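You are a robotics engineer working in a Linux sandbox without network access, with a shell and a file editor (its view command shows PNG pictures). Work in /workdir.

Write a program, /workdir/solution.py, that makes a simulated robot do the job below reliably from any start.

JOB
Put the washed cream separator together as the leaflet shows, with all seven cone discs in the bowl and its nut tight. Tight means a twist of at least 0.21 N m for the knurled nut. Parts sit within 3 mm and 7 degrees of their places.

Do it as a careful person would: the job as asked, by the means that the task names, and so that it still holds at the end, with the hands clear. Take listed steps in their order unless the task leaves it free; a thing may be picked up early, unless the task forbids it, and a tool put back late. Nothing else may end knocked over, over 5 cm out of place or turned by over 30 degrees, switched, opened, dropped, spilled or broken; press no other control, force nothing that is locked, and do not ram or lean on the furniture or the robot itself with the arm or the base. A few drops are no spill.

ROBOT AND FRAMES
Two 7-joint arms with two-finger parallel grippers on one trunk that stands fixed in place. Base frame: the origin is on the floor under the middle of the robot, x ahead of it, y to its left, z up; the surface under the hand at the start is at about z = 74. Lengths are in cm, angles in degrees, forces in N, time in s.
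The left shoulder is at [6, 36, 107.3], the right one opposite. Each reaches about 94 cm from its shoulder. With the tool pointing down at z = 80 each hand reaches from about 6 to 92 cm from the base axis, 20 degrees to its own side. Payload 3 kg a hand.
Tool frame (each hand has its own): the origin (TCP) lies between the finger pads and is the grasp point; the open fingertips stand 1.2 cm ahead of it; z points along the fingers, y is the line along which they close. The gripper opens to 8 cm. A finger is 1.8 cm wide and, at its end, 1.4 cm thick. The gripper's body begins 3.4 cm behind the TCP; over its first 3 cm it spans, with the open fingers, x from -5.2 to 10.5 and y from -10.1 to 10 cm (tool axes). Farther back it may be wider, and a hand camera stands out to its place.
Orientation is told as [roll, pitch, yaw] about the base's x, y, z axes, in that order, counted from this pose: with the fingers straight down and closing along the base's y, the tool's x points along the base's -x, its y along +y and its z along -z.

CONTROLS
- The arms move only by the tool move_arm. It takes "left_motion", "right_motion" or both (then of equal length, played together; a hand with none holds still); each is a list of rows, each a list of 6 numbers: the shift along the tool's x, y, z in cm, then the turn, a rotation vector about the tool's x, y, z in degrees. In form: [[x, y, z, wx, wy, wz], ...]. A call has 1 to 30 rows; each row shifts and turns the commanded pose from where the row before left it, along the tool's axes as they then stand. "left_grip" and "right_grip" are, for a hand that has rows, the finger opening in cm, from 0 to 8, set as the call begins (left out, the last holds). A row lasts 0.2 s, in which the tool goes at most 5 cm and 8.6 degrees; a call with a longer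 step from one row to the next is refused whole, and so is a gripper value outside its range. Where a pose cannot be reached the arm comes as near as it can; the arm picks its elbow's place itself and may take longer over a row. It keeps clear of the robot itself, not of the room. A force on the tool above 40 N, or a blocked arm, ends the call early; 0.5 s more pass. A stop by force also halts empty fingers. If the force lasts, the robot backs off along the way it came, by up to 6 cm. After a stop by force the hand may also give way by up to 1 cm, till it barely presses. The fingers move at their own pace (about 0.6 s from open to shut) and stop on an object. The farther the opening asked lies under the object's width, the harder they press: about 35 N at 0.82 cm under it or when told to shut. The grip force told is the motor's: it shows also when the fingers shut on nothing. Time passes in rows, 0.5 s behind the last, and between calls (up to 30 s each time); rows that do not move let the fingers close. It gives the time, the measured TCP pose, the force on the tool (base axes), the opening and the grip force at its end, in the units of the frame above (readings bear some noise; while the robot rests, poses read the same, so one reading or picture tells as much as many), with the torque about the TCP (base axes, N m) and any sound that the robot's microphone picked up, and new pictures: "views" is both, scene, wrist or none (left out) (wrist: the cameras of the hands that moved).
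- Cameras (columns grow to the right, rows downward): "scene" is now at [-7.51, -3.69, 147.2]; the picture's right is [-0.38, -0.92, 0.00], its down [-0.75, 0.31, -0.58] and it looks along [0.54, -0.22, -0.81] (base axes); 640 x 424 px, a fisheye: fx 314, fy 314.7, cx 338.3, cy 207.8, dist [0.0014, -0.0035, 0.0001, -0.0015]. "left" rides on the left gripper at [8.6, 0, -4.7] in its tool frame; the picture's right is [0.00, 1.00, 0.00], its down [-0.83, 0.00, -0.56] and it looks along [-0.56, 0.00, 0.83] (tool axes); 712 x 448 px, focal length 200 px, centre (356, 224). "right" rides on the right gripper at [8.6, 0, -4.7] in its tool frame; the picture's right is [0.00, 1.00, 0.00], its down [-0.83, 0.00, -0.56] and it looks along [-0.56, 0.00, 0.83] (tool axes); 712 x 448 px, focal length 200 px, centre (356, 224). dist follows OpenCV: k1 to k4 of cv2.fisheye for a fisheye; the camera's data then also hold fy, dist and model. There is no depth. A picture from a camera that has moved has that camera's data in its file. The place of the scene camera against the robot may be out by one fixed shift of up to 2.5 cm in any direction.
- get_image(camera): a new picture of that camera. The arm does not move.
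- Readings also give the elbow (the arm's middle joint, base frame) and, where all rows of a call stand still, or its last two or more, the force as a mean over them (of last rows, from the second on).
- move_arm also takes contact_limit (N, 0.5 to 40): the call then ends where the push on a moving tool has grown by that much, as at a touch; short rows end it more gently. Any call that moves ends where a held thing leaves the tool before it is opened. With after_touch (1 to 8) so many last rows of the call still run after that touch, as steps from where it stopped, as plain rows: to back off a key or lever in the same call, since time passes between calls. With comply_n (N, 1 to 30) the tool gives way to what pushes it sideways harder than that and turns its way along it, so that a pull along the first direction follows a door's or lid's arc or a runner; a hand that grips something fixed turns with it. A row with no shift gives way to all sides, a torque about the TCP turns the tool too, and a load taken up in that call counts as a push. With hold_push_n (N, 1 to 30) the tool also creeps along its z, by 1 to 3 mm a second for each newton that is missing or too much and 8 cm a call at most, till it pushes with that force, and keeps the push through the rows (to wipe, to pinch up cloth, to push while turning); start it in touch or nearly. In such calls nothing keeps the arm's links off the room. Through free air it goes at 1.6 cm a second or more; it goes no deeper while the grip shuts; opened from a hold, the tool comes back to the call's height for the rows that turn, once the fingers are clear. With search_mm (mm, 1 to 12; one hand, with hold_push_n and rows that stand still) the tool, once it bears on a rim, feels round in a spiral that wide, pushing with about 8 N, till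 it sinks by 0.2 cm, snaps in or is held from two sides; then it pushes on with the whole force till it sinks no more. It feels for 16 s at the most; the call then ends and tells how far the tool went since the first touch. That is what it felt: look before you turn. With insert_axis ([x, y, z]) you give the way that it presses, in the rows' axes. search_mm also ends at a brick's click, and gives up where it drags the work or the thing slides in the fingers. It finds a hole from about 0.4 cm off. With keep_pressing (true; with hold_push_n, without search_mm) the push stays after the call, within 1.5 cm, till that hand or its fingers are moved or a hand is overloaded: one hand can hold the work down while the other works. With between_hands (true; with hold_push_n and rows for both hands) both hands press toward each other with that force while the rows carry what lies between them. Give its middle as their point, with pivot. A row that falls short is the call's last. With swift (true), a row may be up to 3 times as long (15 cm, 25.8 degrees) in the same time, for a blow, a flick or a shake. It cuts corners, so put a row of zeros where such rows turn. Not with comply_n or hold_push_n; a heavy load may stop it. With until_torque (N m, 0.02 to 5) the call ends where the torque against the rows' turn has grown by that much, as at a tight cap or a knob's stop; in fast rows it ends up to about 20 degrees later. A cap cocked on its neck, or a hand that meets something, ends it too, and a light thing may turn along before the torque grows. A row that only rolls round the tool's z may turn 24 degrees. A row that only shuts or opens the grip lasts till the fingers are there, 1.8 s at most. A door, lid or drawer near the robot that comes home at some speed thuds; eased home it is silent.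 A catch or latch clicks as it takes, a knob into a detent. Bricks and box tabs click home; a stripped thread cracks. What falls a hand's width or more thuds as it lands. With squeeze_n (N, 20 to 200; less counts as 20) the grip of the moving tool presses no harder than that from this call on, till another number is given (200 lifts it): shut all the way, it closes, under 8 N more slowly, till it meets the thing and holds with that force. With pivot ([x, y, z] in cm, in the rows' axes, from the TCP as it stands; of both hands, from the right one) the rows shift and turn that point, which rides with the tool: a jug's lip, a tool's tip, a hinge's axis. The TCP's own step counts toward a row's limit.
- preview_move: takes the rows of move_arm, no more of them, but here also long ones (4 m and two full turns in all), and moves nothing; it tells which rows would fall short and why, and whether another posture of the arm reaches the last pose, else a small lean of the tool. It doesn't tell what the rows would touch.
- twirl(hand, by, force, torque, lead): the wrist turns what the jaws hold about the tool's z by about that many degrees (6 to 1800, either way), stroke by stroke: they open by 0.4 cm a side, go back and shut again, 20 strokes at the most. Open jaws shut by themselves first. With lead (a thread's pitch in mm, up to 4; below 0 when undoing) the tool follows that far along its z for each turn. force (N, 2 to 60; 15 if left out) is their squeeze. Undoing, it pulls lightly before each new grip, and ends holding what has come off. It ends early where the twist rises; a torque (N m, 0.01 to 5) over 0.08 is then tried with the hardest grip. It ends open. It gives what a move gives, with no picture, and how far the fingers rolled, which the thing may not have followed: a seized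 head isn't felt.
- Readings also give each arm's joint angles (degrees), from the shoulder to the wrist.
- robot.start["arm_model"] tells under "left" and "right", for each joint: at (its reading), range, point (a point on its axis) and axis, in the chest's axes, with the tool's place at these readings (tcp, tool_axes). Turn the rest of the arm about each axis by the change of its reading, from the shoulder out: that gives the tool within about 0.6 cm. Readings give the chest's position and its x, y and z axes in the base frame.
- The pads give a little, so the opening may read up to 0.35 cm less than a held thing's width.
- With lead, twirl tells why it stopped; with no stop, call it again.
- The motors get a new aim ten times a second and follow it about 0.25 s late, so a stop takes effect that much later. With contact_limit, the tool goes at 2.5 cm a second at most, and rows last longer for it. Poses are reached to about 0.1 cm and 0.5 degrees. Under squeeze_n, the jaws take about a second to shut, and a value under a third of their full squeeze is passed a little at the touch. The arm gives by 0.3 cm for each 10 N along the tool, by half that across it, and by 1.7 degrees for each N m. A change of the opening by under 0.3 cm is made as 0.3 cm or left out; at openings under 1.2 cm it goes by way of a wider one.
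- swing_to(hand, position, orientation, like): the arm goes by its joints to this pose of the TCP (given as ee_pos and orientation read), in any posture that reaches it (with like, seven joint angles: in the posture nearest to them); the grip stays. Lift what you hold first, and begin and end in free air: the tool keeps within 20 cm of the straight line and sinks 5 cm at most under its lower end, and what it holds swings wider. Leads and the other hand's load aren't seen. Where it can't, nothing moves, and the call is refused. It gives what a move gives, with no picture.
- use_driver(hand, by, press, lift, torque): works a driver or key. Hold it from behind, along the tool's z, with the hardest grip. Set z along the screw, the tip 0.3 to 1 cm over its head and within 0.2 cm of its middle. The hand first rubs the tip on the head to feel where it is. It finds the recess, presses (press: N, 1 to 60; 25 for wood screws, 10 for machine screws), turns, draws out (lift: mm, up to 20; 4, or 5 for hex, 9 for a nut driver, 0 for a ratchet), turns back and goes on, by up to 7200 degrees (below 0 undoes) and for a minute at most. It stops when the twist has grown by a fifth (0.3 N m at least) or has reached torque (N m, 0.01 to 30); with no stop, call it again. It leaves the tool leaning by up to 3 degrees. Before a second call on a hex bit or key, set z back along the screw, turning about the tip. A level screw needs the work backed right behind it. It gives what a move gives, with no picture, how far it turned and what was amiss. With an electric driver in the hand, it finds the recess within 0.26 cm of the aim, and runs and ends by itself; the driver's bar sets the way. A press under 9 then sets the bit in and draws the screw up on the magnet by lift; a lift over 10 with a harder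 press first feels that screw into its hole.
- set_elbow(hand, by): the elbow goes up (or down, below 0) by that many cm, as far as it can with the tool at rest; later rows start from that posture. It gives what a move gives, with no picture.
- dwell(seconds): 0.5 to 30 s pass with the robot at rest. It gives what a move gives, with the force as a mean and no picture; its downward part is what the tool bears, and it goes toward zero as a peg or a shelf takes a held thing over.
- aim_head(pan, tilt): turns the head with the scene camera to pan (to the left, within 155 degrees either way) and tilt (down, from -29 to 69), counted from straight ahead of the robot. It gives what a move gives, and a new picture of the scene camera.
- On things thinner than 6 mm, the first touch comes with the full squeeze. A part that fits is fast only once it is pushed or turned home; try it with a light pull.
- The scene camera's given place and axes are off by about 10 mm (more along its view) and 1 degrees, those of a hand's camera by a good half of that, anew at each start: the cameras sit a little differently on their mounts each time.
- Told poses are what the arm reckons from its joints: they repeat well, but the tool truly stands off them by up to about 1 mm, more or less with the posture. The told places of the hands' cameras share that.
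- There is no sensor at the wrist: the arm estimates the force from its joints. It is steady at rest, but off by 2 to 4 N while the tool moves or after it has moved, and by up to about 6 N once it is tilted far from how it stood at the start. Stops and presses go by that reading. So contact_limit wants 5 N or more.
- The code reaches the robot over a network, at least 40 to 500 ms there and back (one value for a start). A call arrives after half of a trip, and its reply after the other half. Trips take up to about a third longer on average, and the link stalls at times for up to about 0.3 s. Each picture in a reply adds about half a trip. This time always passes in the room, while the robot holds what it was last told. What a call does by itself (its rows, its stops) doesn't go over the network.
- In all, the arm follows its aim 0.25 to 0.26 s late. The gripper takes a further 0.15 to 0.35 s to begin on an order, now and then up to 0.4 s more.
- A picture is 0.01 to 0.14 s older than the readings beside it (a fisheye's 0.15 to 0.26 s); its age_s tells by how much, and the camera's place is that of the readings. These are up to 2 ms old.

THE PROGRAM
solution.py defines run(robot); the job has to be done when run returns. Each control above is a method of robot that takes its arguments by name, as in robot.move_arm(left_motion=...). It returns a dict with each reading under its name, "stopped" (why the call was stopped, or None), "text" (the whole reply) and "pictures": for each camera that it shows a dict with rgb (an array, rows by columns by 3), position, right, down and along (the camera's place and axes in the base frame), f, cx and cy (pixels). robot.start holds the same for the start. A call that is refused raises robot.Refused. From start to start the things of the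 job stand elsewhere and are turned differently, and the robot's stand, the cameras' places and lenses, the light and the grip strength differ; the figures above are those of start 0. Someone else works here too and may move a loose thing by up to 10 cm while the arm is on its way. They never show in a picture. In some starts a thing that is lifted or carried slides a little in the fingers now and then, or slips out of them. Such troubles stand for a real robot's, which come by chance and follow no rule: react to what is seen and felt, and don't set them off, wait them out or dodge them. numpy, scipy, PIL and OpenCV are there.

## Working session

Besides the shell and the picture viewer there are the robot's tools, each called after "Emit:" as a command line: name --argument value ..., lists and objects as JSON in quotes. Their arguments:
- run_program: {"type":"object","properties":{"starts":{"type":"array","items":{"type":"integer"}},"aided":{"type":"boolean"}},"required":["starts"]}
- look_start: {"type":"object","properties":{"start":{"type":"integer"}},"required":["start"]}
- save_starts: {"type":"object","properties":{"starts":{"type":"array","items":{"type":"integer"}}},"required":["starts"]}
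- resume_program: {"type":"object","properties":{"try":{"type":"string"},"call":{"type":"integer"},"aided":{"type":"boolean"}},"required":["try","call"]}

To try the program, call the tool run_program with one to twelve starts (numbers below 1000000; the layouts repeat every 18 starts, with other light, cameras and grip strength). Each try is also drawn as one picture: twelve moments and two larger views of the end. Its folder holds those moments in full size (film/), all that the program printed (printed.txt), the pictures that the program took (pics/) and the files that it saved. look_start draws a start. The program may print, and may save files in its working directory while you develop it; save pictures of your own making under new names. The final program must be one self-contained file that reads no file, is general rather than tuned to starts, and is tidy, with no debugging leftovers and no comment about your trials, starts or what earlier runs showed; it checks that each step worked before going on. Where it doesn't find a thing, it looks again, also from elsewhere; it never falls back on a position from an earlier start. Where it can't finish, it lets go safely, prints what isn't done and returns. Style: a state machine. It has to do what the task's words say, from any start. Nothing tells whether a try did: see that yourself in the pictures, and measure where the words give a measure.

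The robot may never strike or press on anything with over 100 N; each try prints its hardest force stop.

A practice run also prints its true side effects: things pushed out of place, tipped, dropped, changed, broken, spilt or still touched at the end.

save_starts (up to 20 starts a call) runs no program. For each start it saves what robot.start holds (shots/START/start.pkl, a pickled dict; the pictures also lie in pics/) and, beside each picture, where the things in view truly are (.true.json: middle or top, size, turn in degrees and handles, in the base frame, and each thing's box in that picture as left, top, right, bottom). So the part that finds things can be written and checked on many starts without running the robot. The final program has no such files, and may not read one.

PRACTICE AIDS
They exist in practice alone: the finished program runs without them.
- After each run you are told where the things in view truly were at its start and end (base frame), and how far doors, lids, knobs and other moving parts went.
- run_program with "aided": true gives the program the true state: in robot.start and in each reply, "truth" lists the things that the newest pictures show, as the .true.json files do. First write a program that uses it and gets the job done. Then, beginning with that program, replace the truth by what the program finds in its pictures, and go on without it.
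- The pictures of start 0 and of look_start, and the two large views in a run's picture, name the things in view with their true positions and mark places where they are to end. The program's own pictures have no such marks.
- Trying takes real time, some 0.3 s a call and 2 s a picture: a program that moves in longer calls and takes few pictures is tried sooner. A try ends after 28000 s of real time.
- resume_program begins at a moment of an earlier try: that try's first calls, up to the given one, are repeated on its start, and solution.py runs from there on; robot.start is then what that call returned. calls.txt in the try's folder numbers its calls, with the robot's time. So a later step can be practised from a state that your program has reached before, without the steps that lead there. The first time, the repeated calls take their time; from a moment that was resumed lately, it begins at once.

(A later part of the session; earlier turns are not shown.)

Emit:
run_program --starts '[47,48,49,50,51,52,53,57,64]'

```text
start 47: the program ran to its end; ended at 1043 s after 413 calls; force stops 0; side effects: none; picture: runs/023_start47/film.png
truly, at the start (base frame, cm): bowl base middle [74.5, 10.5, 78.7], turned -148.0 degrees; rubber ring middle [74.7, 23.8, 76.1], turned -95.0 degrees; cone disc middle [61.7, 41.9, 77.0], turned -98.0 degrees; cone disc middle [60.7, 34.7, 77.0], turned -98.0 degrees; cone disc middle [59.8, 27.6, 77.0], turned -98.0 degrees; cone disc middle [58.8, 20.5, 77.0], turned -98.0 degrees; cone disc middle [54.2, 42.9, 77.0], turned -98.0 degrees; cone disc middle [53.2, 35.8, 77.0], turned -98.0 degrees; cone disc middle [52.2, 28.6, 77.0], turned -98.0 degrees; necked disc middle [51.2, 21.5, 77.4], turned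 -98.0 degrees; bowl hood middle [82.5, 41.9, 77.0], turned 151.0 degrees; milk spout middle [83.4, -5.0, 76.8], turned 85.0 degrees; cream spout middle [62.7, -19.2, 76.2], turned -144.0 degrees; float chamber middle [52.7, -44.0, 75.7], turned 124.0 degrees; float middle [53.8, 1.8, 74.8], turned 15.0 degrees; milk vat middle [74.7, -45.2, 77.1], turned -168.0 degrees
truly, at the end (base frame, cm): milk spout middle [64.2, 4.8, 82.7], turned 135.0 degrees; cream spout middle [64.3, 1.3, 87.1], turned -136.0 degrees; float chamber middle [66.0, 3.1, 90.3], turned 108.0 degrees; milk vat middle [65.9, 3.1, 94.4], turned -117.0 degrees; vat stopper middle [65.9, 3.1, 96.0], turned -117.0 degrees; draining board middle [56.5, 31.7, 76.2], turned -98.0 degrees
The separator is put together, and its nut is tight.
MB 281 real 2228 cpu 94 ['carry -> lost #220 w 0.00', 'lost -> find #222 w 4.17', 'find -> judge #240 w 7.98', 'judge -> choose #240 w 7.98', 'grasp -> choose #282 w 3.61', 'grasp -> find #290 w 3.61', 'find -> judge #309 w 3.61', 'judge -> choose #309 w 3.61']

start 48: the program ran to its end; ended at 780 s after 345 calls; force stops 0; side effects: none; picture: runs/023_start48/film.png
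truly, at the start (base frame, cm): bowl base middle [77.7, -7.2, 79.6], turned -24.0 degrees; rubber ring middle [75.5, 3.3, 76.1], turned -96.0 degrees; cone disc middle [55.5, 18.8, 77.0], turned -88.0 degrees; cone disc middle [55.8, 11.6, 77.0], turned -88.0 degrees; cone disc middle [56.0, 4.4, 77.0], turned -88.0 degrees; cone disc middle [56.3, -2.8, 77.0], turned -88.0 degrees; cone disc middle [47.9, 18.5, 77.0], turned -88.0 degrees; cone disc middle [48.2, 11.3, 77.0], turned -88.0 degrees; cone disc middle [48.4, 4.1, 77.0], turned -88.0 degrees; necked disc middle [48.7, -3.1, 77.4], turned -88.0 degrees; bowl hood middle [71.8, 20.9, 77.0], turned -173.0 degrees; milk spout middle [75.7, -28.8, 76.8], turned 100.0 degrees; cream spout middle [50.1, -41.5, 76.2], turned 127.0 degrees; float chamber middle [50.6, -64.6, 75.7], turned -6.0 degrees; float middle [44.3, -23.3, 74.8], turned -4.0 degrees; milk vat middle [81.5, -52.6, 77.1], turned -148.0 degrees
truly, at the end (base frame, cm): milk spout middle [59.3, -15.2, 82.7], turned 135.0 degrees; cream spout middle [59.4, -18.7, 87.1], turned -134.0 degrees; float chamber middle [61.1, -16.9, 90.3], turned -20.0 degrees; milk vat middle [61.0, -16.9, 94.4], turned -155.0 degrees; vat stopper middle [61.1, -17.0, 96.0], turned -120.0 degrees
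The separator is put together, and its nut is tight.
MB 284 real 1878 cpu 67 ['grasp -> choose #193 w 4.24', 'approach -> find #196 w 4.24', 'find -> judge #214 w 8.01', 'judge -> choose #214 w 8.01']

start 49: the program ran to its end; ended at 737 s after 328 calls; force stops 0; side effects: none; picture: runs/023_start49/film.png
truly, at the start (base frame, cm): bowl base middle [69.0, -6.3, 78.6], turned -28.0 degrees; rubber ring middle [59.2, 6.0, 76.1], turned -91.0 degrees; cone disc middle [49.3, 19.4, 77.0], turned -89.0 degrees; cone disc middle [49.5, 12.2, 77.0], turned -89.0 degrees; cone disc middle [49.6, 5.0, 77.0], turned -89.0 degrees; cone disc middle [49.8, -2.2, 77.0], turned -89.0 degrees; cone disc middle [41.7, 19.2, 77.0], turned -89.0 degrees; cone disc middle [41.9, 12.0, 77.0], turned -89.0 degrees; cone disc middle [42.0, 4.8, 77.0], turned -89.0 degrees; necked disc middle [42.2, -2.4, 77.4], turned -89.0 degrees; bowl hood middle [68.2, 19.9, 77.0], turned -77.0 degrees; milk spout middle [58.4, -26.4, 76.8], turned 81.0 degrees; cream spout middle [39.1, -44.9, 76.2], turned -178.0 degrees; float chamber middle [42.4, -59.7, 75.7], turned 118.0 degrees; float middle [41.3, -28.0, 74.8], turned -143.0 degrees; milk vat middle [61.6, -63.5, 77.1], turned -179.0 degrees
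truly, at the end (base frame, cm): bowl base middle [51.0, -17.0, 84.6], turned -4.0 degrees; bowl hood middle [50.9, -16.9, 84.9], turned -125.0 degrees; milk spout middle [49.2, -15.2, 82.7], turned 135.0 degrees; cream spout middle [49.2, -18.7, 87.1], turned -135.0 degrees; float chamber middle [50.9, -16.9, 90.3], turned 140.0 degrees; float middle [50.8, -16.9, 90.5], turned -53.0 degrees; milk vat middle [50.9, -16.9, 94.4], turned -116.0 degrees; vat stopper middle [51.0, -16.9, 96.0], turned -113.0 degrees; knurled nut middle [51.0, -17.0, 88.6], turned -127.0 degrees; draining board middle [45.8, 8.5, 76.2], turned -89.0 degrees
The separator is put together, and its nut is tight.
MB 288 real 1919 cpu 82 []

start 50: the program ran to its end; ended at 971 s after 420 calls; force stops 0; side effects: none; picture: runs/023_start50/film.png
truly, at the start (base frame, cm): bowl base middle [78.0, 28.1, 78.6], turned -117.0 degrees; rubber ring middle [64.0, 10.7, 76.1], turned -90.0 degrees; cone disc middle [54.6, 19.9, 77.0], turned -96.0 degrees; cone disc middle [53.8, 12.7, 77.0], turned -96.0 degrees; cone disc middle [53.0, 5.6, 77.0], turned -96.0 degrees; cone disc middle [52.2, -1.6, 77.0], turned -96.0 degrees; cone disc middle [47.0, 20.7, 77.0], turned -96.0 degrees; cone disc middle [46.2, 13.6, 77.0], turned -96.0 degrees; cone disc middle [45.5, 6.4, 77.0], turned -96.0 degrees; necked disc middle [44.7, -0.8, 77.4], turned -96.0 degrees; bowl hood middle [72.9, 12.4, 77.0], turned 87.0 degrees; milk spout middle [68.2, -24.5, 76.8], turned 6.0 degrees; cream spout middle [45.8, -24.4, 76.2], turned 2.0 degrees; float chamber middle [42.8, -42.7, 75.7], turned 89.0 degrees; float middle [44.5, -13.8, 74.8], turned 163.0 degrees; milk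 vat middle [77.8, -44.3, 77.1], turned -80.0 degrees
truly, at the end (base frame, cm): milk spout middle [54.2, -10.3, 82.7], turned 135.0 degrees; cream spout middle [54.3, -13.8, 87.1], turned -134.0 degrees; float chamber middle [56.0, -12.0, 90.3], turned 99.0 degrees; milk vat middle [56.0, -12.0, 94.4], turned -49.0 degrees; vat stopper middle [56.0, -12.0, 96.0], turned -120.0 degrees
The separator is put together, and its nut is tight.
MB 281 real 2178 cpu 116 ['carry -> lost #51 w 0.00', 'lost -> find #53 w 1.29', 'find -> judge #71 w 8.00', 'judge -> choose #71 w 8.00', 'carry -> lost #82 w 0.00', 'lost -> find #84 w 3.50', 'find -> judge #102 w 7.96', 'judge -> choose #102 w 7.96']

start 51: the program ran to its end; ended at 930 s after 450 calls; force stops 0; side effects: none; picture: runs/023_start51/film.png
truly, at the start (base frame, cm): bowl base middle [66.3, -2.8, 78.6], turned 75.0 degrees; rubber ring middle [58.9, 7.4, 76.1], turned -90.0 degrees; cone disc middle [41.5, 23.2, 77.0], turned -70.0 degrees; cone disc middle [43.9, 16.5, 77.0], turned -70.0 degrees; cone disc middle [46.4, 9.7, 77.0], turned -70.0 degrees; cone disc middle [48.8, 2.9, 77.0], turned -70.0 degrees; cone disc middle [34.3, 20.7, 77.0], turned -70.0 degrees; cone disc middle [36.8, 13.9, 77.0], turned -70.0 degrees; cone disc middle [39.2, 7.1, 77.0], turned -70.0 degrees; necked disc middle [41.6, 0.3, 77.4], turned -70.0 degrees; bowl hood middle [76.5, 21.4, 77.0], turned 67.0 degrees; milk spout middle [55.6, -40.8, 76.8], turned -165.0 degrees; cream spout middle [39.1, -37.6, 76.2], turned -86.0 degrees; float chamber middle [40.4, -62.3, 75.7], turned 76.0 degrees; float middle [35.4, -9.0, 74.8], turned 130.0 degrees; milk vat middle [64.1, -61.8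, 77.1], turned -22.0 degrees
truly, at the end (base frame, cm): milk spout middle [49.2, -15.2, 82.7], turned 134.0 degrees; cream spout middle [49.1, -18.6, 87.1], turned -136.0 degrees; float chamber middle [50.9, -16.9, 90.3], turned 113.0 degrees; milk vat middle [50.9, -16.8, 94.4], turned 30.0 degrees; vat stopper middle [51.0, -16.9, 96.0], turned 34.0 degrees; draining board middle [41.6, 11.8, 76.2], turned -70.0 degrees
The separator is put together, and its nut is tight.
MB 281 real 2111 cpu 100 ['carry -> lost #232 w 0.00', 'lost -> find #234 w 3.19', 'find -> judge #252 w 8.00', 'judge -> choose #252 w 8.00', 'carry -> lost #338 w 0.00', 'lost -> find #340 w 3.19', 'find -> judge #393 w 8.00', 'judge -> choose #393 w 8.00']

start 52: the program ran to its end; ended at 891 s after 362 calls; force stops 0; side effects: none; picture: runs/023_start52/film.png
truly, at the start (base frame, cm): bowl base middle [73.6, 13.8, 78.7], turned -7.0 degrees; rubber ring middle [62.9, 15.5, 76.1], turned -93.0 degrees; cone disc middle [46.7, 26.6, 77.0], turned -72.0 degrees; cone disc middle [48.8, 19.7, 77.0], turned -72.0 degrees; cone disc middle [51.0, 12.9, 77.0], turned -72.0 degrees; cone disc middle [53.2, 6.0, 77.0], turned -72.0 degrees; cone disc middle [39.4, 24.3, 77.0], turned -72.0 degrees; cone disc middle [41.6, 17.4, 77.0], turned -72.0 degrees; cone disc middle [43.8, 10.6, 77.0], turned -72.0 degrees; necked disc middle [45.9, 3.7, 77.4], turned -72.0 degrees; bowl hood middle [73.6, 34.1, 77.0], turned -141.0 degrees; milk spout middle [57.0, -23.2, 76.8], turned -94.0 degrees; cream spout middle [43.5, -22.7, 76.2], turned -95.0 degrees; float chamber middle [41.4, -45.2, 75.7], turned 150.0 degrees; float middle [71.1, -3.6, 74.8], turned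 -20.0 degrees; milk vat middle [59.4, -44.5, 77.1], turned -81.0 degrees
truly, at the end (base frame, cm): milk spout middle [54.3, -5.2, 82.7], turned 135.0 degrees; cream spout middle [54.2, -8.8, 87.1], turned -135.0 degrees; float chamber middle [55.9, -7.1, 90.3], turned 165.0 degrees; milk vat middle [56.0, -7.2, 94.4], turned -101.0 degrees; vat stopper middle [56.1, -7.3, 96.0], turned -116.0 degrees; draining board middle [46.3, 15.2, 76.2], turned -72.0 degrees
The separator is put together, and its nut is tight.
MB 281 real 2165 cpu 89 ['carry -> lost #194 w 0.00', 'lost -> find #196 w 5.48', 'find -> judge #214 w 7.97', 'judge -> choose #214 w 7.97']

start 53: the program ran to its end; ended at 771 s after 334 calls; force stops 0; side effects: none; picture: runs/023_start53/film.png
truly, at the start (base frame, cm): bowl base middle [73.8, 15.2, 78.6], turned 95.0 degrees; rubber ring middle [64.0, 15.7, 76.1], turned -90.0 degrees; cone disc middle [55.2, 33.8, 77.0], turned -92.0 degrees; cone disc middle [55.0, 26.6, 77.0], turned -92.0 degrees; cone disc middle [54.8, 19.5, 77.0], turned -92.0 degrees; cone disc middle [54.6, 12.3, 77.0], turned -92.0 degrees; cone disc middle [47.6, 34.1, 77.0], turned -92.0 degrees; cone disc middle [47.4, 26.9, 77.0], turned -92.0 degrees; cone disc middle [47.2, 19.7, 77.0], turned -92.0 degrees; necked disc middle [47.0, 12.5, 77.4], turned -92.0 degrees; bowl hood middle [83.3, 19.6, 77.0], turned 56.0 degrees; milk spout middle [68.2, -19.0, 76.8], turned -135.0 degrees; cream spout middle [45.4, -19.6, 76.2], turned 27.0 degrees; float chamber middle [44.3, -39.9, 75.7], turned -129.0 degrees; float middle [44.9, 2.3, 74.8], turned -100.0 degrees; milk vat middle [66.8, -49.5, 77.1], turned 65.0 degrees
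truly, at the end (base frame, cm): milk spout middle [54.3, -5.3, 82.7], turned 135.0 degrees; cream spout middle [54.2, -8.7, 87.1], turned -135.0 degrees; float chamber middle [56.0, -7.0, 90.3], turned -124.0 degrees; milk vat middle [56.1, -7.1, 94.4], turned 100.0 degrees; vat stopper middle [56.2, -7.1, 96.0], turned -113.0 degrees; draining board middle [51.1, 23.2, 76.2], turned -92.0 degrees
The separator is put together, and its nut is tight.
MB 281 real 1954 cpu 75 []

start 57: the program ran to its end; ended at 856 s after 353 calls; force stops 0; side effects: none; picture: runs/023_start57/film.png
truly, at the start (base frame, cm): bowl base middle [65.6, 2.8, 78.6], turned 129.0 degrees; rubber ring middle [63.7, 22.3, 76.1], turned -89.0 degrees; cone disc middle [47.5, 39.0, 77.0], turned -85.0 degrees; cone disc middle [48.1, 31.9, 77.0], turned -85.0 degrees; cone disc middle [48.7, 24.7, 77.0], turned -85.0 degrees; cone disc middle [49.3, 17.5, 77.0], turned -85.0 degrees; cone disc middle [39.9, 38.4, 77.0], turned -85.0 degrees; cone disc middle [40.5, 31.2, 77.0], turned -85.0 degrees; cone disc middle [41.1, 24.0, 77.0], turned -85.0 degrees; necked disc middle [41.8, 16.9, 77.4], turned -85.0 degrees; bowl hood middle [60.8, 39.3, 77.0], turned 86.0 degrees; milk spout middle [61.6, -15.1, 76.8], turned -73.0 degrees; cream spout middle [42.3, -26.1, 76.2], turned -91.0 degrees; float chamber middle [38.9, -43.8, 75.7], turned 48.0 degrees; float middle [32.0, -6.6, 74.8], turned 128.0 degrees; milk vat middle [59.3, -36.1, 77.1], turned 113.0 degrees
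truly, at the end (base frame, cm): milk spout middle [49.3, -0.3, 82.7], turned 135.0 degrees; cream spout middle [49.3, -3.8, 87.1], turned -135.0 degrees; float chamber middle [51.0, -2.0, 90.3], turned 64.0 degrees; milk vat middle [50.9, -2.1, 94.4], turned 86.0 degrees; vat stopper middle [51.0, -2.1, 96.0], turned -119.0 degrees; draining board middle [44.6, 27.9, 76.2], turned -85.0 degrees
The separator is put together, and its nut is tight.
MB 281 real 2041 cpu 70 []

start 64: the program ran to its end; ended at 1303 s after 579 calls; force stops 0; side effects: none; picture: runs/023_start64/film.png
truly, at the start (base frame, cm): bowl base middle [66.6, -8.2, 78.6], turned -89.0 degrees; rubber ring middle [62.3, 18.6, 76.1], turned -95.0 degrees; cone disc middle [46.1, 29.2, 77.0], turned -90.0 degrees; cone disc middle [46.1, 22.0, 77.0], turned -90.0 degrees; cone disc middle [46.0, 14.8, 77.0], turned -90.0 degrees; cone disc middle [46.0, 7.6, 77.0], turned -90.0 degrees; cone disc middle [38.5, 29.3, 77.0], turned -90.0 degrees; cone disc middle [38.5, 22.1, 77.0], turned -90.0 degrees; cone disc middle [38.4, 14.9, 77.0], turned -90.0 degrees; necked disc middle [38.4, 7.7, 77.4], turned -90.0 degrees; bowl hood middle [50.5, 38.7, 77.0], turned 66.0 degrees; milk spout middle [66.1, -27.3, 76.8], turned -70.0 degrees; cream spout middle [45.3, -28.2, 76.2], turned -116.0 degrees; float chamber middle [34.7, -45.5, 75.7], turned -4.0 degrees; float middle [38.5, -11.1, 74.8], turned 87.0 degrees; milk vat middle [52.9, -49.1, 77.1], turned 152.0 degrees
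truly, at the end (base frame, cm): milk spout middle [49.1, -5.2, 82.7], turned 135.0 degrees; cream spout middle [49.1, -8.8, 87.1], turned -134.0 degrees; float chamber middle [51.0, -7.1, 90.3], turned 43.0 degrees; milk vat middle [51.0, -7.1, 94.4], turned 123.0 degrees; vat stopper middle [51.1, -7.2, 96.0], turned -133.0 degrees; draining board middle [42.2, 18.4, 76.2], turned -90.0 degrees
The separator is put together, and its nut is tight.
MB 281 real 2868 cpu 417 ['carry -> lost #154 w 1.98', 'lost -> find #156 w 6.55', 'find -> judge #174 w 7.96', 'judge -> choose #174 w 7.96', 'release -> find #190 w 6.55', 'find -> judge #208 w 7.94', 'judge -> choose #208 w 7.94', 'release -> find #223 w 6.55', 'find -> judge #241 w 7.96', 'judge -> choose #241 w 7.96', 'grasp -> find #251 w 6.44', 'find -> judge #270 w 7.94', 'judge -> choose #270 w 7.94', 'release -> find #285 w 6.59', 'find -> judge #303 w 8.00', 'judge -> choose #303 w 8.00', 'release -> find #319 w 6.55', 'find -> judge #337 w 7.96', 'judge -> choose #337 w 7.96', 'carry -> lost #346 w 2.30', 'lost -> find #348 w 6.61', 'find -> judge #366 w 8.00', 'judge -> choose #366 w 8.00', 'carry -> lost #480 w 0.00', 'lost -> find #482 w 1.29', 'find -> judge #503 w 8.00', 'judge -> choose #503 w 8.00']
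```

```bash
cd /workdir && python3 dev/odd.py '023_start47' '023_start48' '023_start49' '023_start50' '023_start51' '023_start52' '023_start53' '023_start57'
```

```text
== 023_start47
STEP 0 milk try 1 #32 right wall [83.28 -7.49 74.04] 139/8 -30/8 cost 8.80 ASIDE [52.06 -11.06 73.96]
STEP 0 base try 2 #45 left across [74.61 10.76 74.14] -22/5 -30/0 cost 0.27
STEP 11 nut try 1 #213 left across [52.45 13.43 73.98] -67/8 -22/8 cost 2.56
 #218 [52.5 13.26 84.87] w 0.00 row 5 (left hand): the held thing left the tool
 #219 refit_held nut score 0.03 d [-0.01 0. -0.] rot [0. 0.1 0.]
 !! carry -> lost #220 w 0.00
 !! lost -> find #222 w 4.17
 #239 anyhow nut 3 at [52.02 13.43 74.6] -> [52.03 13.45 74.66] tilt 3 score 0.72
 !! find -> judge #240 w 7.98
 !! judge -> choose #240 w 7.98
STEP 11 nut try 2 #242 right across [52.05 13.43 74.06] 53/3 30/0 cost 1.00
 #265 twirl [66.04 2.87 89.68] w 4.12 TIGHT {'fingers rolled': 516.0, 'strokes': 6}
 twist 0.46 [(0.09, -29.9), (0.13, -30.4), (0.44, -65.5), (-0.02, -66.1)]
STEP 12 milk try 1 #275 left channel [52.06 -11.06 73.96] -45/0 -45/0 cost 0.62
 !! grasp -> choose #282 w 3.61
STEP 12 milk try 2 #283 left channel [52.01 -11.3 73.98] -46/0 -45/0 cost 0.61
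 !! grasp -> find #290 w 3.61
 #308 anyhow milk 3 at [52.07 -10.95 76.84] -> [52.11 -11.01 76.84] tilt 0 score 0.51
 !! find -> judge #309 w 3.61
 !! judge -> choose #309 w 3.61
STEP 12 milk try 3 #310 right channel [52.13 -11.01 74.] 96/0 -45/0 cost 5.12
STEP 13 cream try 1 #326 right channel [64.81 -17.77 73.98] 36/0 45/0 cost 1.27
 #332 refit_held cream score 0.32 d [0.04 0.01 0.] rot [0.1 0.4 -0.4]
== 023_start48
STEP 11 nut try 1 #186 right across [63.54 -30.01 74.02] -30/0 22/0 cost 1.54
 !! grasp -> choose #193 w 4.24
STEP 11 nut try 2 #194 right across [63.5 -30.05 74.03] -30/8 22/8 cost 1.57
 #195 refit nut score 0.00 d [1.1 0.46 0.] rot [-0. 0. -0.]
 !! approach -> find #196 w 4.24
 #213 anyhow nut 3 at [56.49 -31.93 74.6] -> [56.54 -31.96 74.64] tilt 2 score 0.69
 !! find -> judge #214 w 8.01
 !! judge -> choose #214 w 8.01
STEP 11 nut try 3 #215 right across [56.55 -31.95 74.04] 22/7 22/8 cost 2.09
 #235 twirl [60.98 -16.99 89.69] w 4.21 TIGHT {'fingers rolled': 522.0, 'strokes': 5}
 twist 0.39 [(0.05, 22.4), (0.05, 22.5), (0.31, -12.9), (-0.08, -14.0)]
STEP 12 milk try 1 #245 right channel [76.14 -31.24 74.04] -81/0 -45/0 cost 4.31
 #254 refit_held milk score 0.35 d [0.02 0. -0.01] rot [0. -0.2 -0.]
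STEP 13 cream try 1 #261 right channel [51.6 -43.39 73.97] -54/8 45/8 cost 3.91
 #267 refit_held cream score 0.36 d [-0.02 -0.01 -0.14] rot [0.2 -0.9 -0.4]
STEP 17 stopper try 1 #324 left across [76.27 10.11 75.1] -23/8 -45/8 cost 4.74
 #325 refit stopper score 0.59 d [-0.17 0.31 -0.] rot [-0. 0. -0.]
== 023_start49
STEP 0 milk try 1 #32 right wall [57.9 -28.87 73.99] 126/0 -45/0 cost 8.63 ASIDE [62.87 -34.98 73.95]
STEP 0 base try 2 #44 right across [68.9 -6.22 73.99] 22/0 22/0 cost 0.23
 #219 twirl [50.93 -17. 89.64] w 4.20 TIGHT {'fingers rolled': 513.0, 'strokes': 5}
STEP 11 nut try 1 #198 left across [38.95 -9.53 73.99] -60/0 -53/0 cost 3.06
 twist 0.05 [(0.14, 22.5), (0.13, 22.5), (0.23, -13.5), (0.18, -13.5)]
STEP 12 milk try 1 #229 right channel [62.87 -34.98 73.95] 90/0 -45/0 cost 3.48
 #235 refit_held milk score 0.34 d [0.01 -0.08 -0.05] rot [-0.2 -0.3 -0.1]
 #238 refit_held milk score 0.25 d [0.03 -0.03 0.02] rot [0. 0.2 0.2]
STEP 16 vat try 1 #293 right wall [61.45 -63.49 73.93] -38/0 30/0 cost 0.02
 #299 refit_held vat score 0.50 d [0.39 -0.04 0.01] rot [-0.1 -0.1 0.2]
== 023_start50
STEP 0 milk try 1 #32 right wall [65.77 -24.73 74.01] 13/0 -38/0 cost 6.30 ASIDE [66. -30. 73.98]
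STEP 0 cream try 2 #44 right wall [43.34 -24.52 73.98] -43/16 90/16 cost 15.73 ASIDE [41.99 -26.03 73.98]
 #49 [40.96 -27.89 81.5] w 0.00 row 5 (right hand): the held thing left the tool
 #50 refit_held cream score 0.00 d [0.02 0.01 0.02] rot [0.2 0. -0.2]
 !! carry -> lost #51 w 0.00
 !! lost -> find #53 w 1.29
 #70 anyhow cream 3 at [42.79 -24.07 76.2] -> [42.81 -24.06 76.17] tilt 0 score 0.74
 !! find -> judge #71 w 8.00
 !! judge -> choose #71 w 8.00
STEP 0 base try 3 #73 left across [77.89 28.08 74.1] -8/0 -45/0 cost 0.80
 #80 [74.35 21.5 88.82] w 0.00 row 6 (left hand): the held thing left the tool
 #81 refit_held base score 0.01 d [-0.04 0.02 -0.] rot [-0.5 -0.6 0.]
 !! carry -> lost #82 w 0.00
 !! lost -> find #84 w 3.50
 #101 anyhow base 3 at [77.62 27.01 78.61] -> [77.59 26.97 78.64] tilt 0 score 0.63
 !! find -> judge #102 w 7.96
 !! judge -> choose #102 w 7.96
STEP 0 base try 4 #103 left across [77.57 26.97 74.04] -7/8 -45/8 cost 2.35
 #295 twirl [55.98 -11.98 89.68] w 4.12 TIGHT {'fingers rolled': 507.0, 'strokes': 5}
STEP 11 nut try 1 #274 left across [36.23 -1.4 73.99] -22/8 -7/8 cost 3.06
 twist 0.14 [(0.26, 22.7), (0.25, 22.7), (0.45, -13.1), (0.31, -13.1)]
STEP 13 cream try 1 #322 right wall [42.81 -24.07 73.97] 53/8 -75/8 cost 9.68 ASIDE [58. -32.01 73.98]
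STEP 13 cream try 2 #334 right channel [58. -32.01 73.98] 45/8 45/8 cost 2.58
== 023_start51
 #215 twirl [51.04 -16.93 89.64] w 4.12 TIGHT {'fingers rolled': 513.0, 'strokes': 5}
STEP 11 nut try 1 #195 right across [68.41 -14.48 74.] -15/0 23/0 cost 0.06
 twist 0.07 [(0.24, 22.4), (0.24, 22.4), (0.09, -13.2), (0.02, -13.7)]
STEP 12 milk try 1 #225 right channel [58.02 -40.14 74.07] 15/0 -45/0 cost 6.61
 #230 [49.09 -34.83 93.97] w 0.00 row 10 (right hand): the held thing left the tool {'heard': 'thud'}
 #231 refit_held milk score 0.02 d [-0.05 0.05 0.05] rot [-0.1 0.5 -0.]
 !! carry -> lost #232 w 0.00
 !! lost -> find #234 w 3.19
 #251 anyhow milk 3 at [55.78 -37.95 76.87] -> [55.74 -37.89 76.92] tilt 0 score 0.63
 !! find -> judge #252 w 8.00
 !! judge -> choose #252 w 8.00
STEP 12 milk try 2 #253 right channel [55.74 -37.89 74.08] -1/0 -45/0 cost 9.20
 #259 refit_held milk score 0.32 d [0. -0.14 0.49] rot [0.3 -0.1 0.8]
 foot -0.24 xy [0.07 -0.04]
STEP 17 stopper try 1 #331 right across [58.85 14.18 75.06] 45/0 23/0 cost 1.14
 #336 [56.23 3.31 105.97] w 0.00 row 14 (right hand): the held thing left the tool {'heard': 'thud, thud'}
 #337 refit_held stopper score 0.00 d [-0.02 -0.02 -0.] rot [0.1 -0.2 0.]
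 !! carry -> lost #338 w 0.00
 !! lost -> find #340 w 3.19
 #358 anyhow stopper 3 at [56.75 15.73 75.85] -> [56.78 15.69 75.55] tilt 97 score 0.33
 #367 anyhow stopper 3 at [56.87 16.13 75.59] -> [56.77 15.71 75.56] tilt 98 score 0.34
 #377 anyhow stopper 3 at [75.33 -14.59 79.07] -> [76. -16.02 79.25] tilt 30 score 0.12
 #392 anyhow stopper 3 at [57.17 15.8 74.85] -> [56.78 15.68 75.6] tilt 97 score 0.39
 !! find -> judge #393 w 8.00
 !! judge -> choose #393 w 8.00
STEP 17 stopper try 2 #394 left across [56.38 11.93 76.06] 82/46 -90/52 cost 37.73 ASIDE [58.87 14.21 75.09]
 #410 [58.88 14.92 83.53] w 1.65 row 6 (left hand): TOUCH
 #413 [58.97 14.62 83.54] w 1.65 row 5 (left hand): TOUCH
STEP 17 stopper try 3 #423 left across [58.87 14.21 75.09] -22/0 -52/0 cost 1.82
 #440 [51.01 -16.99 100.39] w 1.68 row 9 (left hand): TOUCH
== 023_start52
STEP 0 milk try 1 #32 right channel [57.11 -20.63 74.04] 86/8 -0/8 cost 7.18 ASIDE [65.9 -24.97 73.97]
 #38 refit_held milk score 0.31 d [0.08 -0.06 0.06] rot [-0.1 0.4 0.1]
STEP 0 base try 2 #45 left across [73.35 13.28 74.16] -15/6 -38/0 cost 0.07
STEP 10 hood try 1 #187 left across [73.59 34.09 74.01] -0/0 -38/0 cost 0.00
 #192 [70.22 26.49 96.32] w 0.00 row 10 (left hand): the held thing left the tool {'heard': 'thud'}
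 #193 refit_held hood score 0.00 d [-0.03 -0.01 -0.01] rot [-0. 0.2 0.]
 !! carry -> lost #194 w 0.00
 !! lost -> find #196 w 5.48
 #213 anyhow hood 3 at [70.9 31.58 77.03] -> [70.94 31.57 76.96] tilt 0 score 0.65
 !! find -> judge #214 w 7.97
 !! judge -> choose #214 w 7.97
STEP 10 hood try 2 #215 left across [70.94 31.57 73.9] -8/0 -38/0 cost 0.00
 #249 twirl [55.91 -6.96 89.67] w 4.12 TIGHT {'fingers rolled': 493.0, 'strokes': 5}
STEP 11 nut try 1 #228 left across [72.78 9.46 74.01] -22/0 -38/0 cost 0.00
 twist 0.16 [(0.07, 29.9), (0.08, 29.9), (0.04, -5.8), (-0.12, -6.3)]
STEP 12 milk try 1 #259 right channel [65.9 -24.97 73.97] -0/0 -45/0 cost 3.63
 #265 refit_held milk score 0.37 d [-0.04 -0.07 0.04] rot [-0.1 0.3 0.2]
 #268 refit_held milk score 0.37 d [0.04 -0.06 -0.08] rot [-0. -0.6 0.2]
== 023_start53
STEP 0 cream try 1 #33 left wall [43.12 -20.78 73.95] -3/0 -30/0 cost 12.82 ASIDE [41.95 -23.05 73.95]
STEP 0 base try 2 #45 left across [73.77 15.07 74.05] -15/0 -38/0 cost 0.07
STEP 9 neck try 1 #170 left across [46.95 12.42 76.05] -30/8 -38/8 cost 3.91
 #176 refit_held neck score 0.61 d [-0.06 -0.16 0.37] rot [-1.3 2. -0.2]
 #217 twirl [56.02 -6.93 89.82] w 4.11 TIGHT {'fingers rolled': 508.0, 'strokes': 5}
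STEP 11 nut try 1 #197 right across [73.84 -4.57 74.02] 30/0 30/0 cost 1.28
 twist 0.30 [(0.22, 29.9), (0.17, 29.4), (0.26, -5.7), (-0.04, -6.2)]
STEP 12 milk try 1 #227 right channel [69.92 -17.29 74.06] 45/0 -45/0 cost 2.45
 #233 refit_held milk score 0.26 d [-0.11 -0.01 0.13] rot [-0. 1.1 -0.1]
 #236 refit_held milk score 0.27 d [0.02 -0.06 -0.05] rot [0. -0.3 0.5]
STEP 16 vat try 1 #295 right wall [66.78 -49.45 74.14] -7/0 22/0 cost 0.01
 #301 refit_held vat score 0.54 d [0.36 -0.15 0.2] rot [0.2 -0.7 -0.1]
== 023_start57
STEP 0 nut try 1 #33 left across [42.75 -1.77 73.97] -173/23 -45/23 cost 13.85 ASIDE [35.03 4.04 73.98]
 #39 refit_held nut score 0.28 d [-0.04 0. -0.02] rot [-0.1 -1.3 -0.]
STEP 0 base try 2 #45 left across [65.58 2.79 74.03] -30/0 -38/0 cost 0.07
 #237 twirl [50.95 -1.99 89.65] w 4.11 TIGHT {'fingers rolled': 496.0, 'strokes': 5}
STEP 11 nut try 1 #216 left across [35.03 4.04 73.98] -45/8 -38/8 cost 2.94
 twist 0.27 [(0.03, 37.3), (-0.01, 37.3), (0.29, 2.1), (0.02, 1.6)]
STEP 12 milk try 1 #247 right channel [60.94 -12.67 74.03] 107/0 -45/0 cost 6.44
 #253 refit_held milk score 0.35 d [0.07 0.01 -0.14] rot [-0.2 -1.2 0.1]
 #256 refit_held milk score 0.34 d [0.05 0. -0.02] rot [-0. -0.2 0.1]
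STEP 16 vat try 1 #314 right wall [59.37 -36.04 74.04] 52/0 30/0 cost 0.40
 #320 refit_held vat score 0.61 d [-0.43 -0.07 0.09] rot [0.2 -0. -0.3]
STEP 17 stopper try 1 #332 left across [63.57 29.14 75.06] -8/0 -38/0 cost 0.10
 #345 refit_held stopper score 0.56 d [0.33 0.02 -0.6] rot [-0. 1.6 0.]
```

```bash
cd /workdir && python3 dev/odd.py '023_start64'; ls runs/023_start64 runs/023_start64/film; ls runs/023_start64/pics | head -8; cat dev/crop.py
```

```text
== 023_start64
STEP 8 disc try 1 #147 left across [46.08 29.18 76.1] 15/8 -45/8 cost 4.61
 #152 [48.43 13.04 91.73] w 1.98 row 13 (left hand): the held thing left the tool {'heard': 'thud'}
 #153 refit_held disc score 0.01 d [0.02 -0.02 -0.01] rot [-0.1 -0.4 -0.]
 !! carry -> lost #154 w 1.98
 !! lost -> find #156 w 6.55
 #173 anyhow disc 3 at [55.61 25.39 74.87] -> [55.58 25.38 75.03] tilt 178 score 0.79
 !! find -> judge #174 w 7.96
 !! judge -> choose #174 w 7.96
STEP 8 disc try 2 #175 left across [55.55 25.39 75.89] -150/9 -23/55 cost 16.21 ASIDE [65.02 38.94 76.54]
 #186 [65.12 38.8 76.32] w 4.52 row 10 (left hand): the held thing left the tool
 !! release -> find #190 w 6.55
 #207 anyhow disc 3 at [61.99 40.82 74.87] -> [61.91 40.8 75.02] tilt 179 score 0.76
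 !! find -> judge #208 w 7.94
 !! judge -> choose #208 w 7.94
STEP 8 disc try 3 #209 left across [61.89 40.81 75.88] -158/29 -21/54 cost 23.34 ASIDE [63.03 40.94 76.71]
 #217 refit_held disc score 0.60 d [-1.21 -0.35 0.93] rot [0.8 -0.8 -0.7]
 !! release -> find #223 w 6.55
 #240 anyhow disc 3 at [64.58 41. 74.87] -> [64.47 41.02 75.01] tilt 179 score 0.78
 !! find -> judge #241 w 7.96
 !! judge -> choose #241 w 7.96
STEP 8 disc try 4 #242 left across [64.45 41.02 75.87] -143/29 159/54 cost 22.08 ASIDE [65.03 40.94 76.71]
 !! grasp -> find #251 w 6.44
 #269 anyhow disc 3 at [72.67 42.34 74.87] -> [72.57 42.33 75.01] tilt 179 score 0.78
 !! find -> judge #270 w 7.94
 !! judge -> choose #270 w 7.94
STEP 8 disc try 5 #271 left across [72.56 42.33 75.87] -150/29 -85/53 cost 25.86 ASIDE [67.03 42.94 76.71]
 #279 refit_held disc score 0.61 d [-1.09 -0.12 0.75] rot [0.1 -0.7 -0.2]
 !! release -> find #285 w 6.59
 #302 anyhow disc 3 at [67.64 41.89 74.87] -> [67.54 41.87 75.05] tilt 179 score 0.77
 !! find -> judge #303 w 8.00
 !! judge -> choose #303 w 8.00
STEP 8 disc try 6 #304 left across [67.53 41.87 75.91] -173/29 159/54 cost 25.11 ASIDE [67.03 40.94 76.71]
 #313 refit_held disc score 0.42 d [0.23 -0.08 -0.03] rot [-0.1 5.6 0.1]
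 !! release -> find #319 w 6.55
 #336 anyhow disc 3 at [63.32 43.35 74.86] -> [63.3 43.37 74.85] tilt 2 score 0.61
 !! find -> judge #337 w 7.96
 !! judge -> choose #337 w 7.96
STEP 8 disc try 7 #338 left across [63.27 43.35 73.99] 0/2 -45/0 cost 0.56
 #344 [60.81 33.3 90.56] w 2.30 row 11 (left hand): the held thing left the tool {'heard': 'thud'}
 #345 refit_held disc score 0.01 d [0.02 -0. 0.01] rot [-0. 0.2 0.]
 !! carry -> lost #346 w 2.30
 !! lost -> find #348 w 6.61
 #365 anyhow disc 3 at [61.73 37.04 74.86] -> [61.74 37.02 74.87] tilt 1 score 0.60
 !! find -> judge #366 w 8.00
 !! judge -> choose #366 w 8.00
STEP 8 disc try 8 #367 left across [61.73 37.01 74.01] 30/1 -45/0 cost 1.25
 #429 twirl [50.97 -7.03 89.77] w 4.20 TIGHT {'fingers rolled': 504.0, 'strokes': 6}
STEP 11 nut try 1 #408 right across [31.64 18.75 74.] 15/0 30/0 cost 2.51
 twist 0.01 [(0.2, -45.1), (0.19, -45.1), (0.29, -81.1), (0.3, -81.1)]
STEP 12 milk try 1 #440 right channel [65.27 -24.98 74.02] 110/0 -45/0 cost 4.30
 #446 refit_held milk score 0.13 d [-0.02 -0.11 0.13] rot [-0. 1. 0.5]
 #449 refit_held milk score 0.13 d [-0.08 -0.1 0.16] rot [0.1 1.1 0.5]
STEP 13 cream try 1 #456 right channel [46.42 -25.97 73.98] 64/16 45/16 cost 5.12
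 #462 refit_held cream score 0.42 d [0.4 -0.06 -1.11] rot [-0. -9.2 0.5]
STEP 14 chamber try 1 #473 right wall [34.63 -45.56 74.03] 2/16 30/16 cost 5.09
 #478 [34.79 -50.42 92.49] w 0.00 row 7 (right hand): the held thing left the tool
 #479 refit_held chamber score 0.01 d [-0.01 -0.01 0.] rot [0. -0.3 -0.]
 !! carry -> lost #480 w 0.00
 !! lost -> find #482 w 1.29
 #502 anyhow chamber 3 at [34.74 -53.31 75.74] -> [34.81 -53.3 75.75] tilt 0 score 0.73
 !! find -> judge #503 w 8.00
 !! judge -> choose #503 w 8.00
STEP 14 chamber try 2 #504 right wall [34.82 -53.31 74.03] -15/16 30/16 cost 4.72
runs/023_start64:
calls.txt
film
film.png
log.txt
pics
printed.txt
rec.pkl
solution.py

runs/023_start64/film:
00_0s.png
01_39s.png
02_94s.png
03_138s.png
04_199s.png
05_277s.png
06_369s.png
07_544s.png
08_787s.png
09_1050s.png
10_1168s.png
11_1303s.png
000_left.json
000_left.png
000_right.json
000_right.png
000_scene.json
000_scene.png
001_left.json
001_left.png
# crop.py run:call[,call..] ... : middle parts of hand pictures
exec(open('/workdir/dev/replay.py').read()); ims=[]; wide='-w' in sys.argv
for a in sys.argv[1:]:
    if a[0]=='-': continue
    n,cs=a.split(':'); R=loadrun(n)
    for i in map(int,cs.split(',')):
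        while isinstance(R[i][2],str) or not R[i][2]['pictures']: i-=1
        for h,p in withrgb(R[i][2])['pictures'].items():
            im=p['rgb'][::-1,::-1]; ims.append(label((im if wide else im[20:320,206:506]).copy(),f'{n[4:]} {i}'))
sheet(ims,min(len(ims),2 if wide else 5))
```

```bash
cd /workdir && grep -h survey runs/023_*/log.txt | cut -c1-150; sed -n '/STEP 12/,$p' runs/023_start52/log.txt | cut -c1-150; echo; sed -n '/STEP 12 milk try 1/,/STEP 12 milk try 3/p' runs/023_start47/log.txt | cut -c1-170; cat dev/rec.py; python3 dev/rec.py 023_start47 274 290
```

```text
survey drive [66.06  2.95 73.99] 0.01 [ 0.25  0.43 -0.27  0.37 -0.02  0.15] [-0.48 -0.01  0.29  0.12  0.23 -0.58]
survey drive [ 61.02 -16.96  73.98] -0.11 [ 0.18  0.11 -0.54  0.07  0.03  0.19] [ 0.7   0.21  0.06 -0.29 -0.09 -0.05]
survey drive [ 50.89 -16.96  73.97] -0.06 [-0.51  0.69 -0.45  0.04 -0.06  0.37] [0.38 0.5  1.25 0.   0.82 0.15]
survey drive [ 55.98 -12.01  73.98] 0.06 [-0.26 -0.39  0.21 -0.08  0.08 -0.06] [-0.4  -0.17  0.1  -0.53 -0.03  0.09]
survey drive [ 50.97 -17.02  74.  ] 0.01 [-0.27 -0.55 -0.93 -0.02  0.01  0.07] [-0.01 -0.51 -0.73 -0.03  0.35 -0.38]
survey drive [55.92 -6.96 73.98] -0.07 [-0.25 -0.55  0.48  0.01 -0.42  0.29] [-0.05 -0.35  1.02  0.18  0.    0.35]
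survey drive [55.96 -7.06 73.98] -0.04 [ 0.18  0.11  0.38  0.14  0.11 -0.38] [ 0.15  0.24 -0.84  0.08 -0.09 -0.12]
survey drive [51.02 -1.98 73.98] -0.07 [ 0.37 -0.28 -0.38  0.29 -0.05 -0.6 ] [-0.28 -0.17  1.09 -0.01  0.04 -0.48]
survey drive [50.96 -7.04 73.98] -0.08 [ 0.44  0.15  0.16 -0.31  0.85  0.12] [-0.14 -0.    0.57 -0.45 -0.02  1.65]
STEP 12 milk try 1 #259 t 684 real 1850 right channel [ 65.9  -24.97  73.97] -0/0 -45/0 cost 3.63 
  #260 refit milk score 0.52 d [0.12 0.01 0.02] rot [ 0.  -0.   0.1] 
  #265 refit_held milk score 0.37 d [-0.04 -0.07  0.04] rot [-0.1  0.3  0.2] 
  #268 refit_held milk score 0.37 d [ 0.04 -0.06 -0.08] rot [-0.  -0.6  0.2] 
  #270 move_arm [50.3  -1.3  82.89] w 1.80 stopped in row 11 (right hand): TOUCH 
  foot 0.06 xy [ 0.03 -0.05]
  #273 refit_seated milk score 0.55 d [ 0.08 -0.01  0.04] rot [-0.  -0.1  0.5] 
STEP 13 cream try 1 #275 t 716 real 1893 right channel [ 43.66 -20.19  73.97] 85/16 45/16 cost 5.54 
  #276 refit cream score 0.63 d [-0.09  0.07  0.  ] rot [-0.   0.   0.3] 
  #281 refit_held cream score 0.44 d [ 0.07 -0.02  0.13] rot [-0.2  1.   0.4] 
  #284 refit_held cream score 0.43 d [0.   0.02 0.05] rot [ 0.1  0.5 -0.2] 
  #286 move_arm [ 50.92 -11.94  87.37] w 1.80 stopped in row 11 (right hand): TOUCH 
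  foot -0.02 xy [0.   0.08]
  #289 refit_seated cream score 0.64 d [0.04 0.1  0.06] rot [-0.4 -0.3  0.1] 
STEP 14 chamber try 1 #292 t 748 real 1942 right wall [ 41.31 -45.16  74.04] 9/8 22/8 cost 3.82 
  #293 refit chamber score 0.72 d [-0.02 -0.02  0.  ] rot [ 0.  -0.   0.3] 
  #298 refit_held chamber score 0.65 d [ 0.07 -0.06  0.  ] rot [-0.7 -0.5 -0.8] 
  #300 move_arm [ 57.92 -11.29  91.62] w 0.28 stopped in row 10 (right hand): TOUCH 
  foot 0.02 xy [0.03 0.04]
  #303 refit_seated chamber score 0.72 d [-0.02  0.05  0.09] rot [-0.2 -0.1  0. ] 
STEP 15 float try 1 #306 t 776 real 1983 right across [71.04 -3.6  74.02] -23/8 30/8 cost 3.64 
  #307 refit float score 0.69 d [-0.08  0.01  0.  ] rot [-0. -0. -0.] 
  #312 refit_held float score 0.67 d [-0.11  0.01 -0.03] rot [0.1 0.5 0. ] 
  #315 refit_held float score 0.66 d [ 0.07 -0.02  0.01] rot [-0.1  0.  -0. ] 
  #317 move_arm [55.94 -6.99 91.53] w 4.87 stopped in row 9 (right hand): TOUCH 
  foot 0.03 xy [ 0.03 -0.01]
  #320 refit_seated float score 0.68 d [ 0.02 -0.    0.06] rot [ 0.5  0.4 -0. ] 
STEP 16 vat try 1 #323 t 806 real 2028 right wall [ 59.31 -44.48  74.05] 45/0 22/0 cost 0.35 
  #324 refit vat score 0.71 d [-0.03  0.1  -0.01] rot [ 0.   0.  -0.1] 
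  #329 refit_held vat score 0.51 d [ 0.2  -0.04  0.15] rot [ 0.2 -0.2 -1. ] 
  #331 move_arm [ 58.61 -13.22  96.77] w 0.16 stopped in row 11 (right hand): TOUCH 
  foot -0.06 xy [-0.02 -0.08]
  #334 refit_seated vat score 0.62 d [-0.09 -0.06  0.04] rot [ 0.2 -0.3  0. ] 
STEP 17 stopper try 1 #341 t 844 real 2080 left across [63.19 22.25 75.07] -15/0 -38/0 cost 0.06 
  #342 refit stopper score 0.62 d [-0.15 -0.19  0.  ] rot [ 0.   0.  -0.1] 
  #347 refit_held stopper score 0.55 d [ 0.07  0.08 -0.  ] rot [ 0.1  0.3 -0. ] 
  #350 refit_held stopper score 0.48 d [ 0.03 -0.02 -0.01] rot [ 0.2 -0.3 -0. ] 
  #352 move_arm [ 55.89  -7.1  100.36] w 1.68 stopped in row 8 (left hand): TOUCH 
  #354 refit_held stopper score 0.51 d [ 0.09  0.   -0.03] rot [ 0.1  1.4 -0. ] 
  foot 0.03 xy [ 0.   -0.07]
  #357 refit_seated stopper score 0.63 d [ 0.05 -0.07  0.08] rot [0.9 0.8 0. ] 

STEP 12 milk try 1 #275 t 748 real 1820 left channel [ 52.06 -11.06  73.96] -45/0 -45/0 cost 0.62 
  #276 refit milk score 0.40 d [-0.06 -0.25  0.02] rot [-0.  -0.  -0.8] 
  !! grasp -> choose #282 w 3.61
STEP 12 milk try 2 #283 t 764 real 1835 left channel [ 52.01 -11.3   73.98] -46/0 -45/0 cost 0.61 
  #284 refit milk score 0.40 d [-0.02  0.05  0.02] rot [-0. -0.  0.] 
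  !! grasp -> find #290 w 3.61
  #308 anyhow milk 3 at [ 52.07 -10.95  76.84] -> [ 52.11 -11.01  76.84] tilt 0 score 0.51 
  !! find -> judge #309 w 3.61
  !! judge -> choose #309 w 3.61
STEP 12 milk try 3 #310 t 811 real 1900 right channel [ 52.13 -11.01  74.  ] 96/0 -45/0 cost 5.12 
import sys; exec(open('/workdir/dev/use.py').read())
R=pickle.load(open(f'/workdir/runs/{sys.argv[1]}/rec.pkl','rb'))
a,b=(int(x) for x in sys.argv[2:4]) if len(sys.argv)>3 else (0,len(R))
for i,(n,k,r) in list(enumerate(R))[a:b]:
    if isinstance(r,str): print(i,n,r[:100]); continue
    if n in('preview_move','get_image'): print(i,n,k.get('camera',''),'' if n=='get_image' else 'every row' in r['text']); continue
    for h in HANDS:
        if h+'_motion' in k or k.get('hand')==h:
            t=Pose(r[h+'_ee_pos'],Rotation.from_euler('xyz',r[h+'_orientation'],degrees=True).as_matrix()@FINGERS_DOWN)
            po=posture(h,t.p[None],t.R[None])
            print(i,h[0],'t%.0f'%r['t'],len(k.get(h+'_motion',[])),t.p,toolstr(t),'w',r[h+'_gripper_width'],'F',np.round(r[h+'_ft_force']),*(['J',np.round(r[h+'_joint angles']),'roll %.0f'%po[2][0]] if '-j' in sys.argv else []),{a:b for a,b in k.items() if 'motion' not in a and a!='insert_axis'} or '',(r['stopped'] or '')[-30:])
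274 preview_move  True
275 l t752 9 [46.34 -5.34 84.91] -45/0 w 3.56 F [ 0. -0.  0.] {'left_grip': 3.6} 
276 get_image left 
277 l t756 10 [46.47 -5.53 80.01] -45/0 w 3.56 F [ 0. -2.  1.] {'contact_limit': 7.0} 
278 l t758 7 [46.44 -5.6  77.03] -46/0 w 3.56 F [-0. -1.  0.] {'contact_limit': 7.0} 
279 l t760 1 [46.42 -5.62 77.05] -46/0 w 0.0 F [-0. -1.  0.] {'squeeze_n': 200, 'left_grip': 0.0} 
280 l t762 1 [46.42 -5.62 77.05] -46/0 w 3.61 F [-0. -1.  0.] {'left_grip': 3.6} 
281 l t764 5 [46.42 -5.65 85.03] -46/0 w 3.61 F [-0. -0. -1.]  
282 preview_move  True
283 l t767 4 [46.43 -5.51 85.  ] -46/0 w 3.61 F [ 1. -2.  0.] {'left_grip': 3.6} 
284 get_image left 
285 l t771 11 [46.46 -5.49 79.93] -46/0 w 3.61 F [1. 0. 1.] {'contact_limit': 7.0} 
286 l t773 6 [46.41 -5.49 76.99] -46/0 w 3.61 F [ 0. -2. -1.] {'contact_limit': 7.0} 
287 l t774 1 [46.36 -5.51 76.98] -46/0 w 0.0 F [-0. -1. -1.] {'squeeze_n': 200, 'left_grip': 0.0} 
288 l t776 1 [46.35 -5.53 76.96] -46/0 w 3.61 F [-0. -1. -1.] {'left_grip': 3.6} 
289 l t778 5 [46.39 -5.5  84.97] -46/0 w 3.61 F [-2. -1. -2.]  
```

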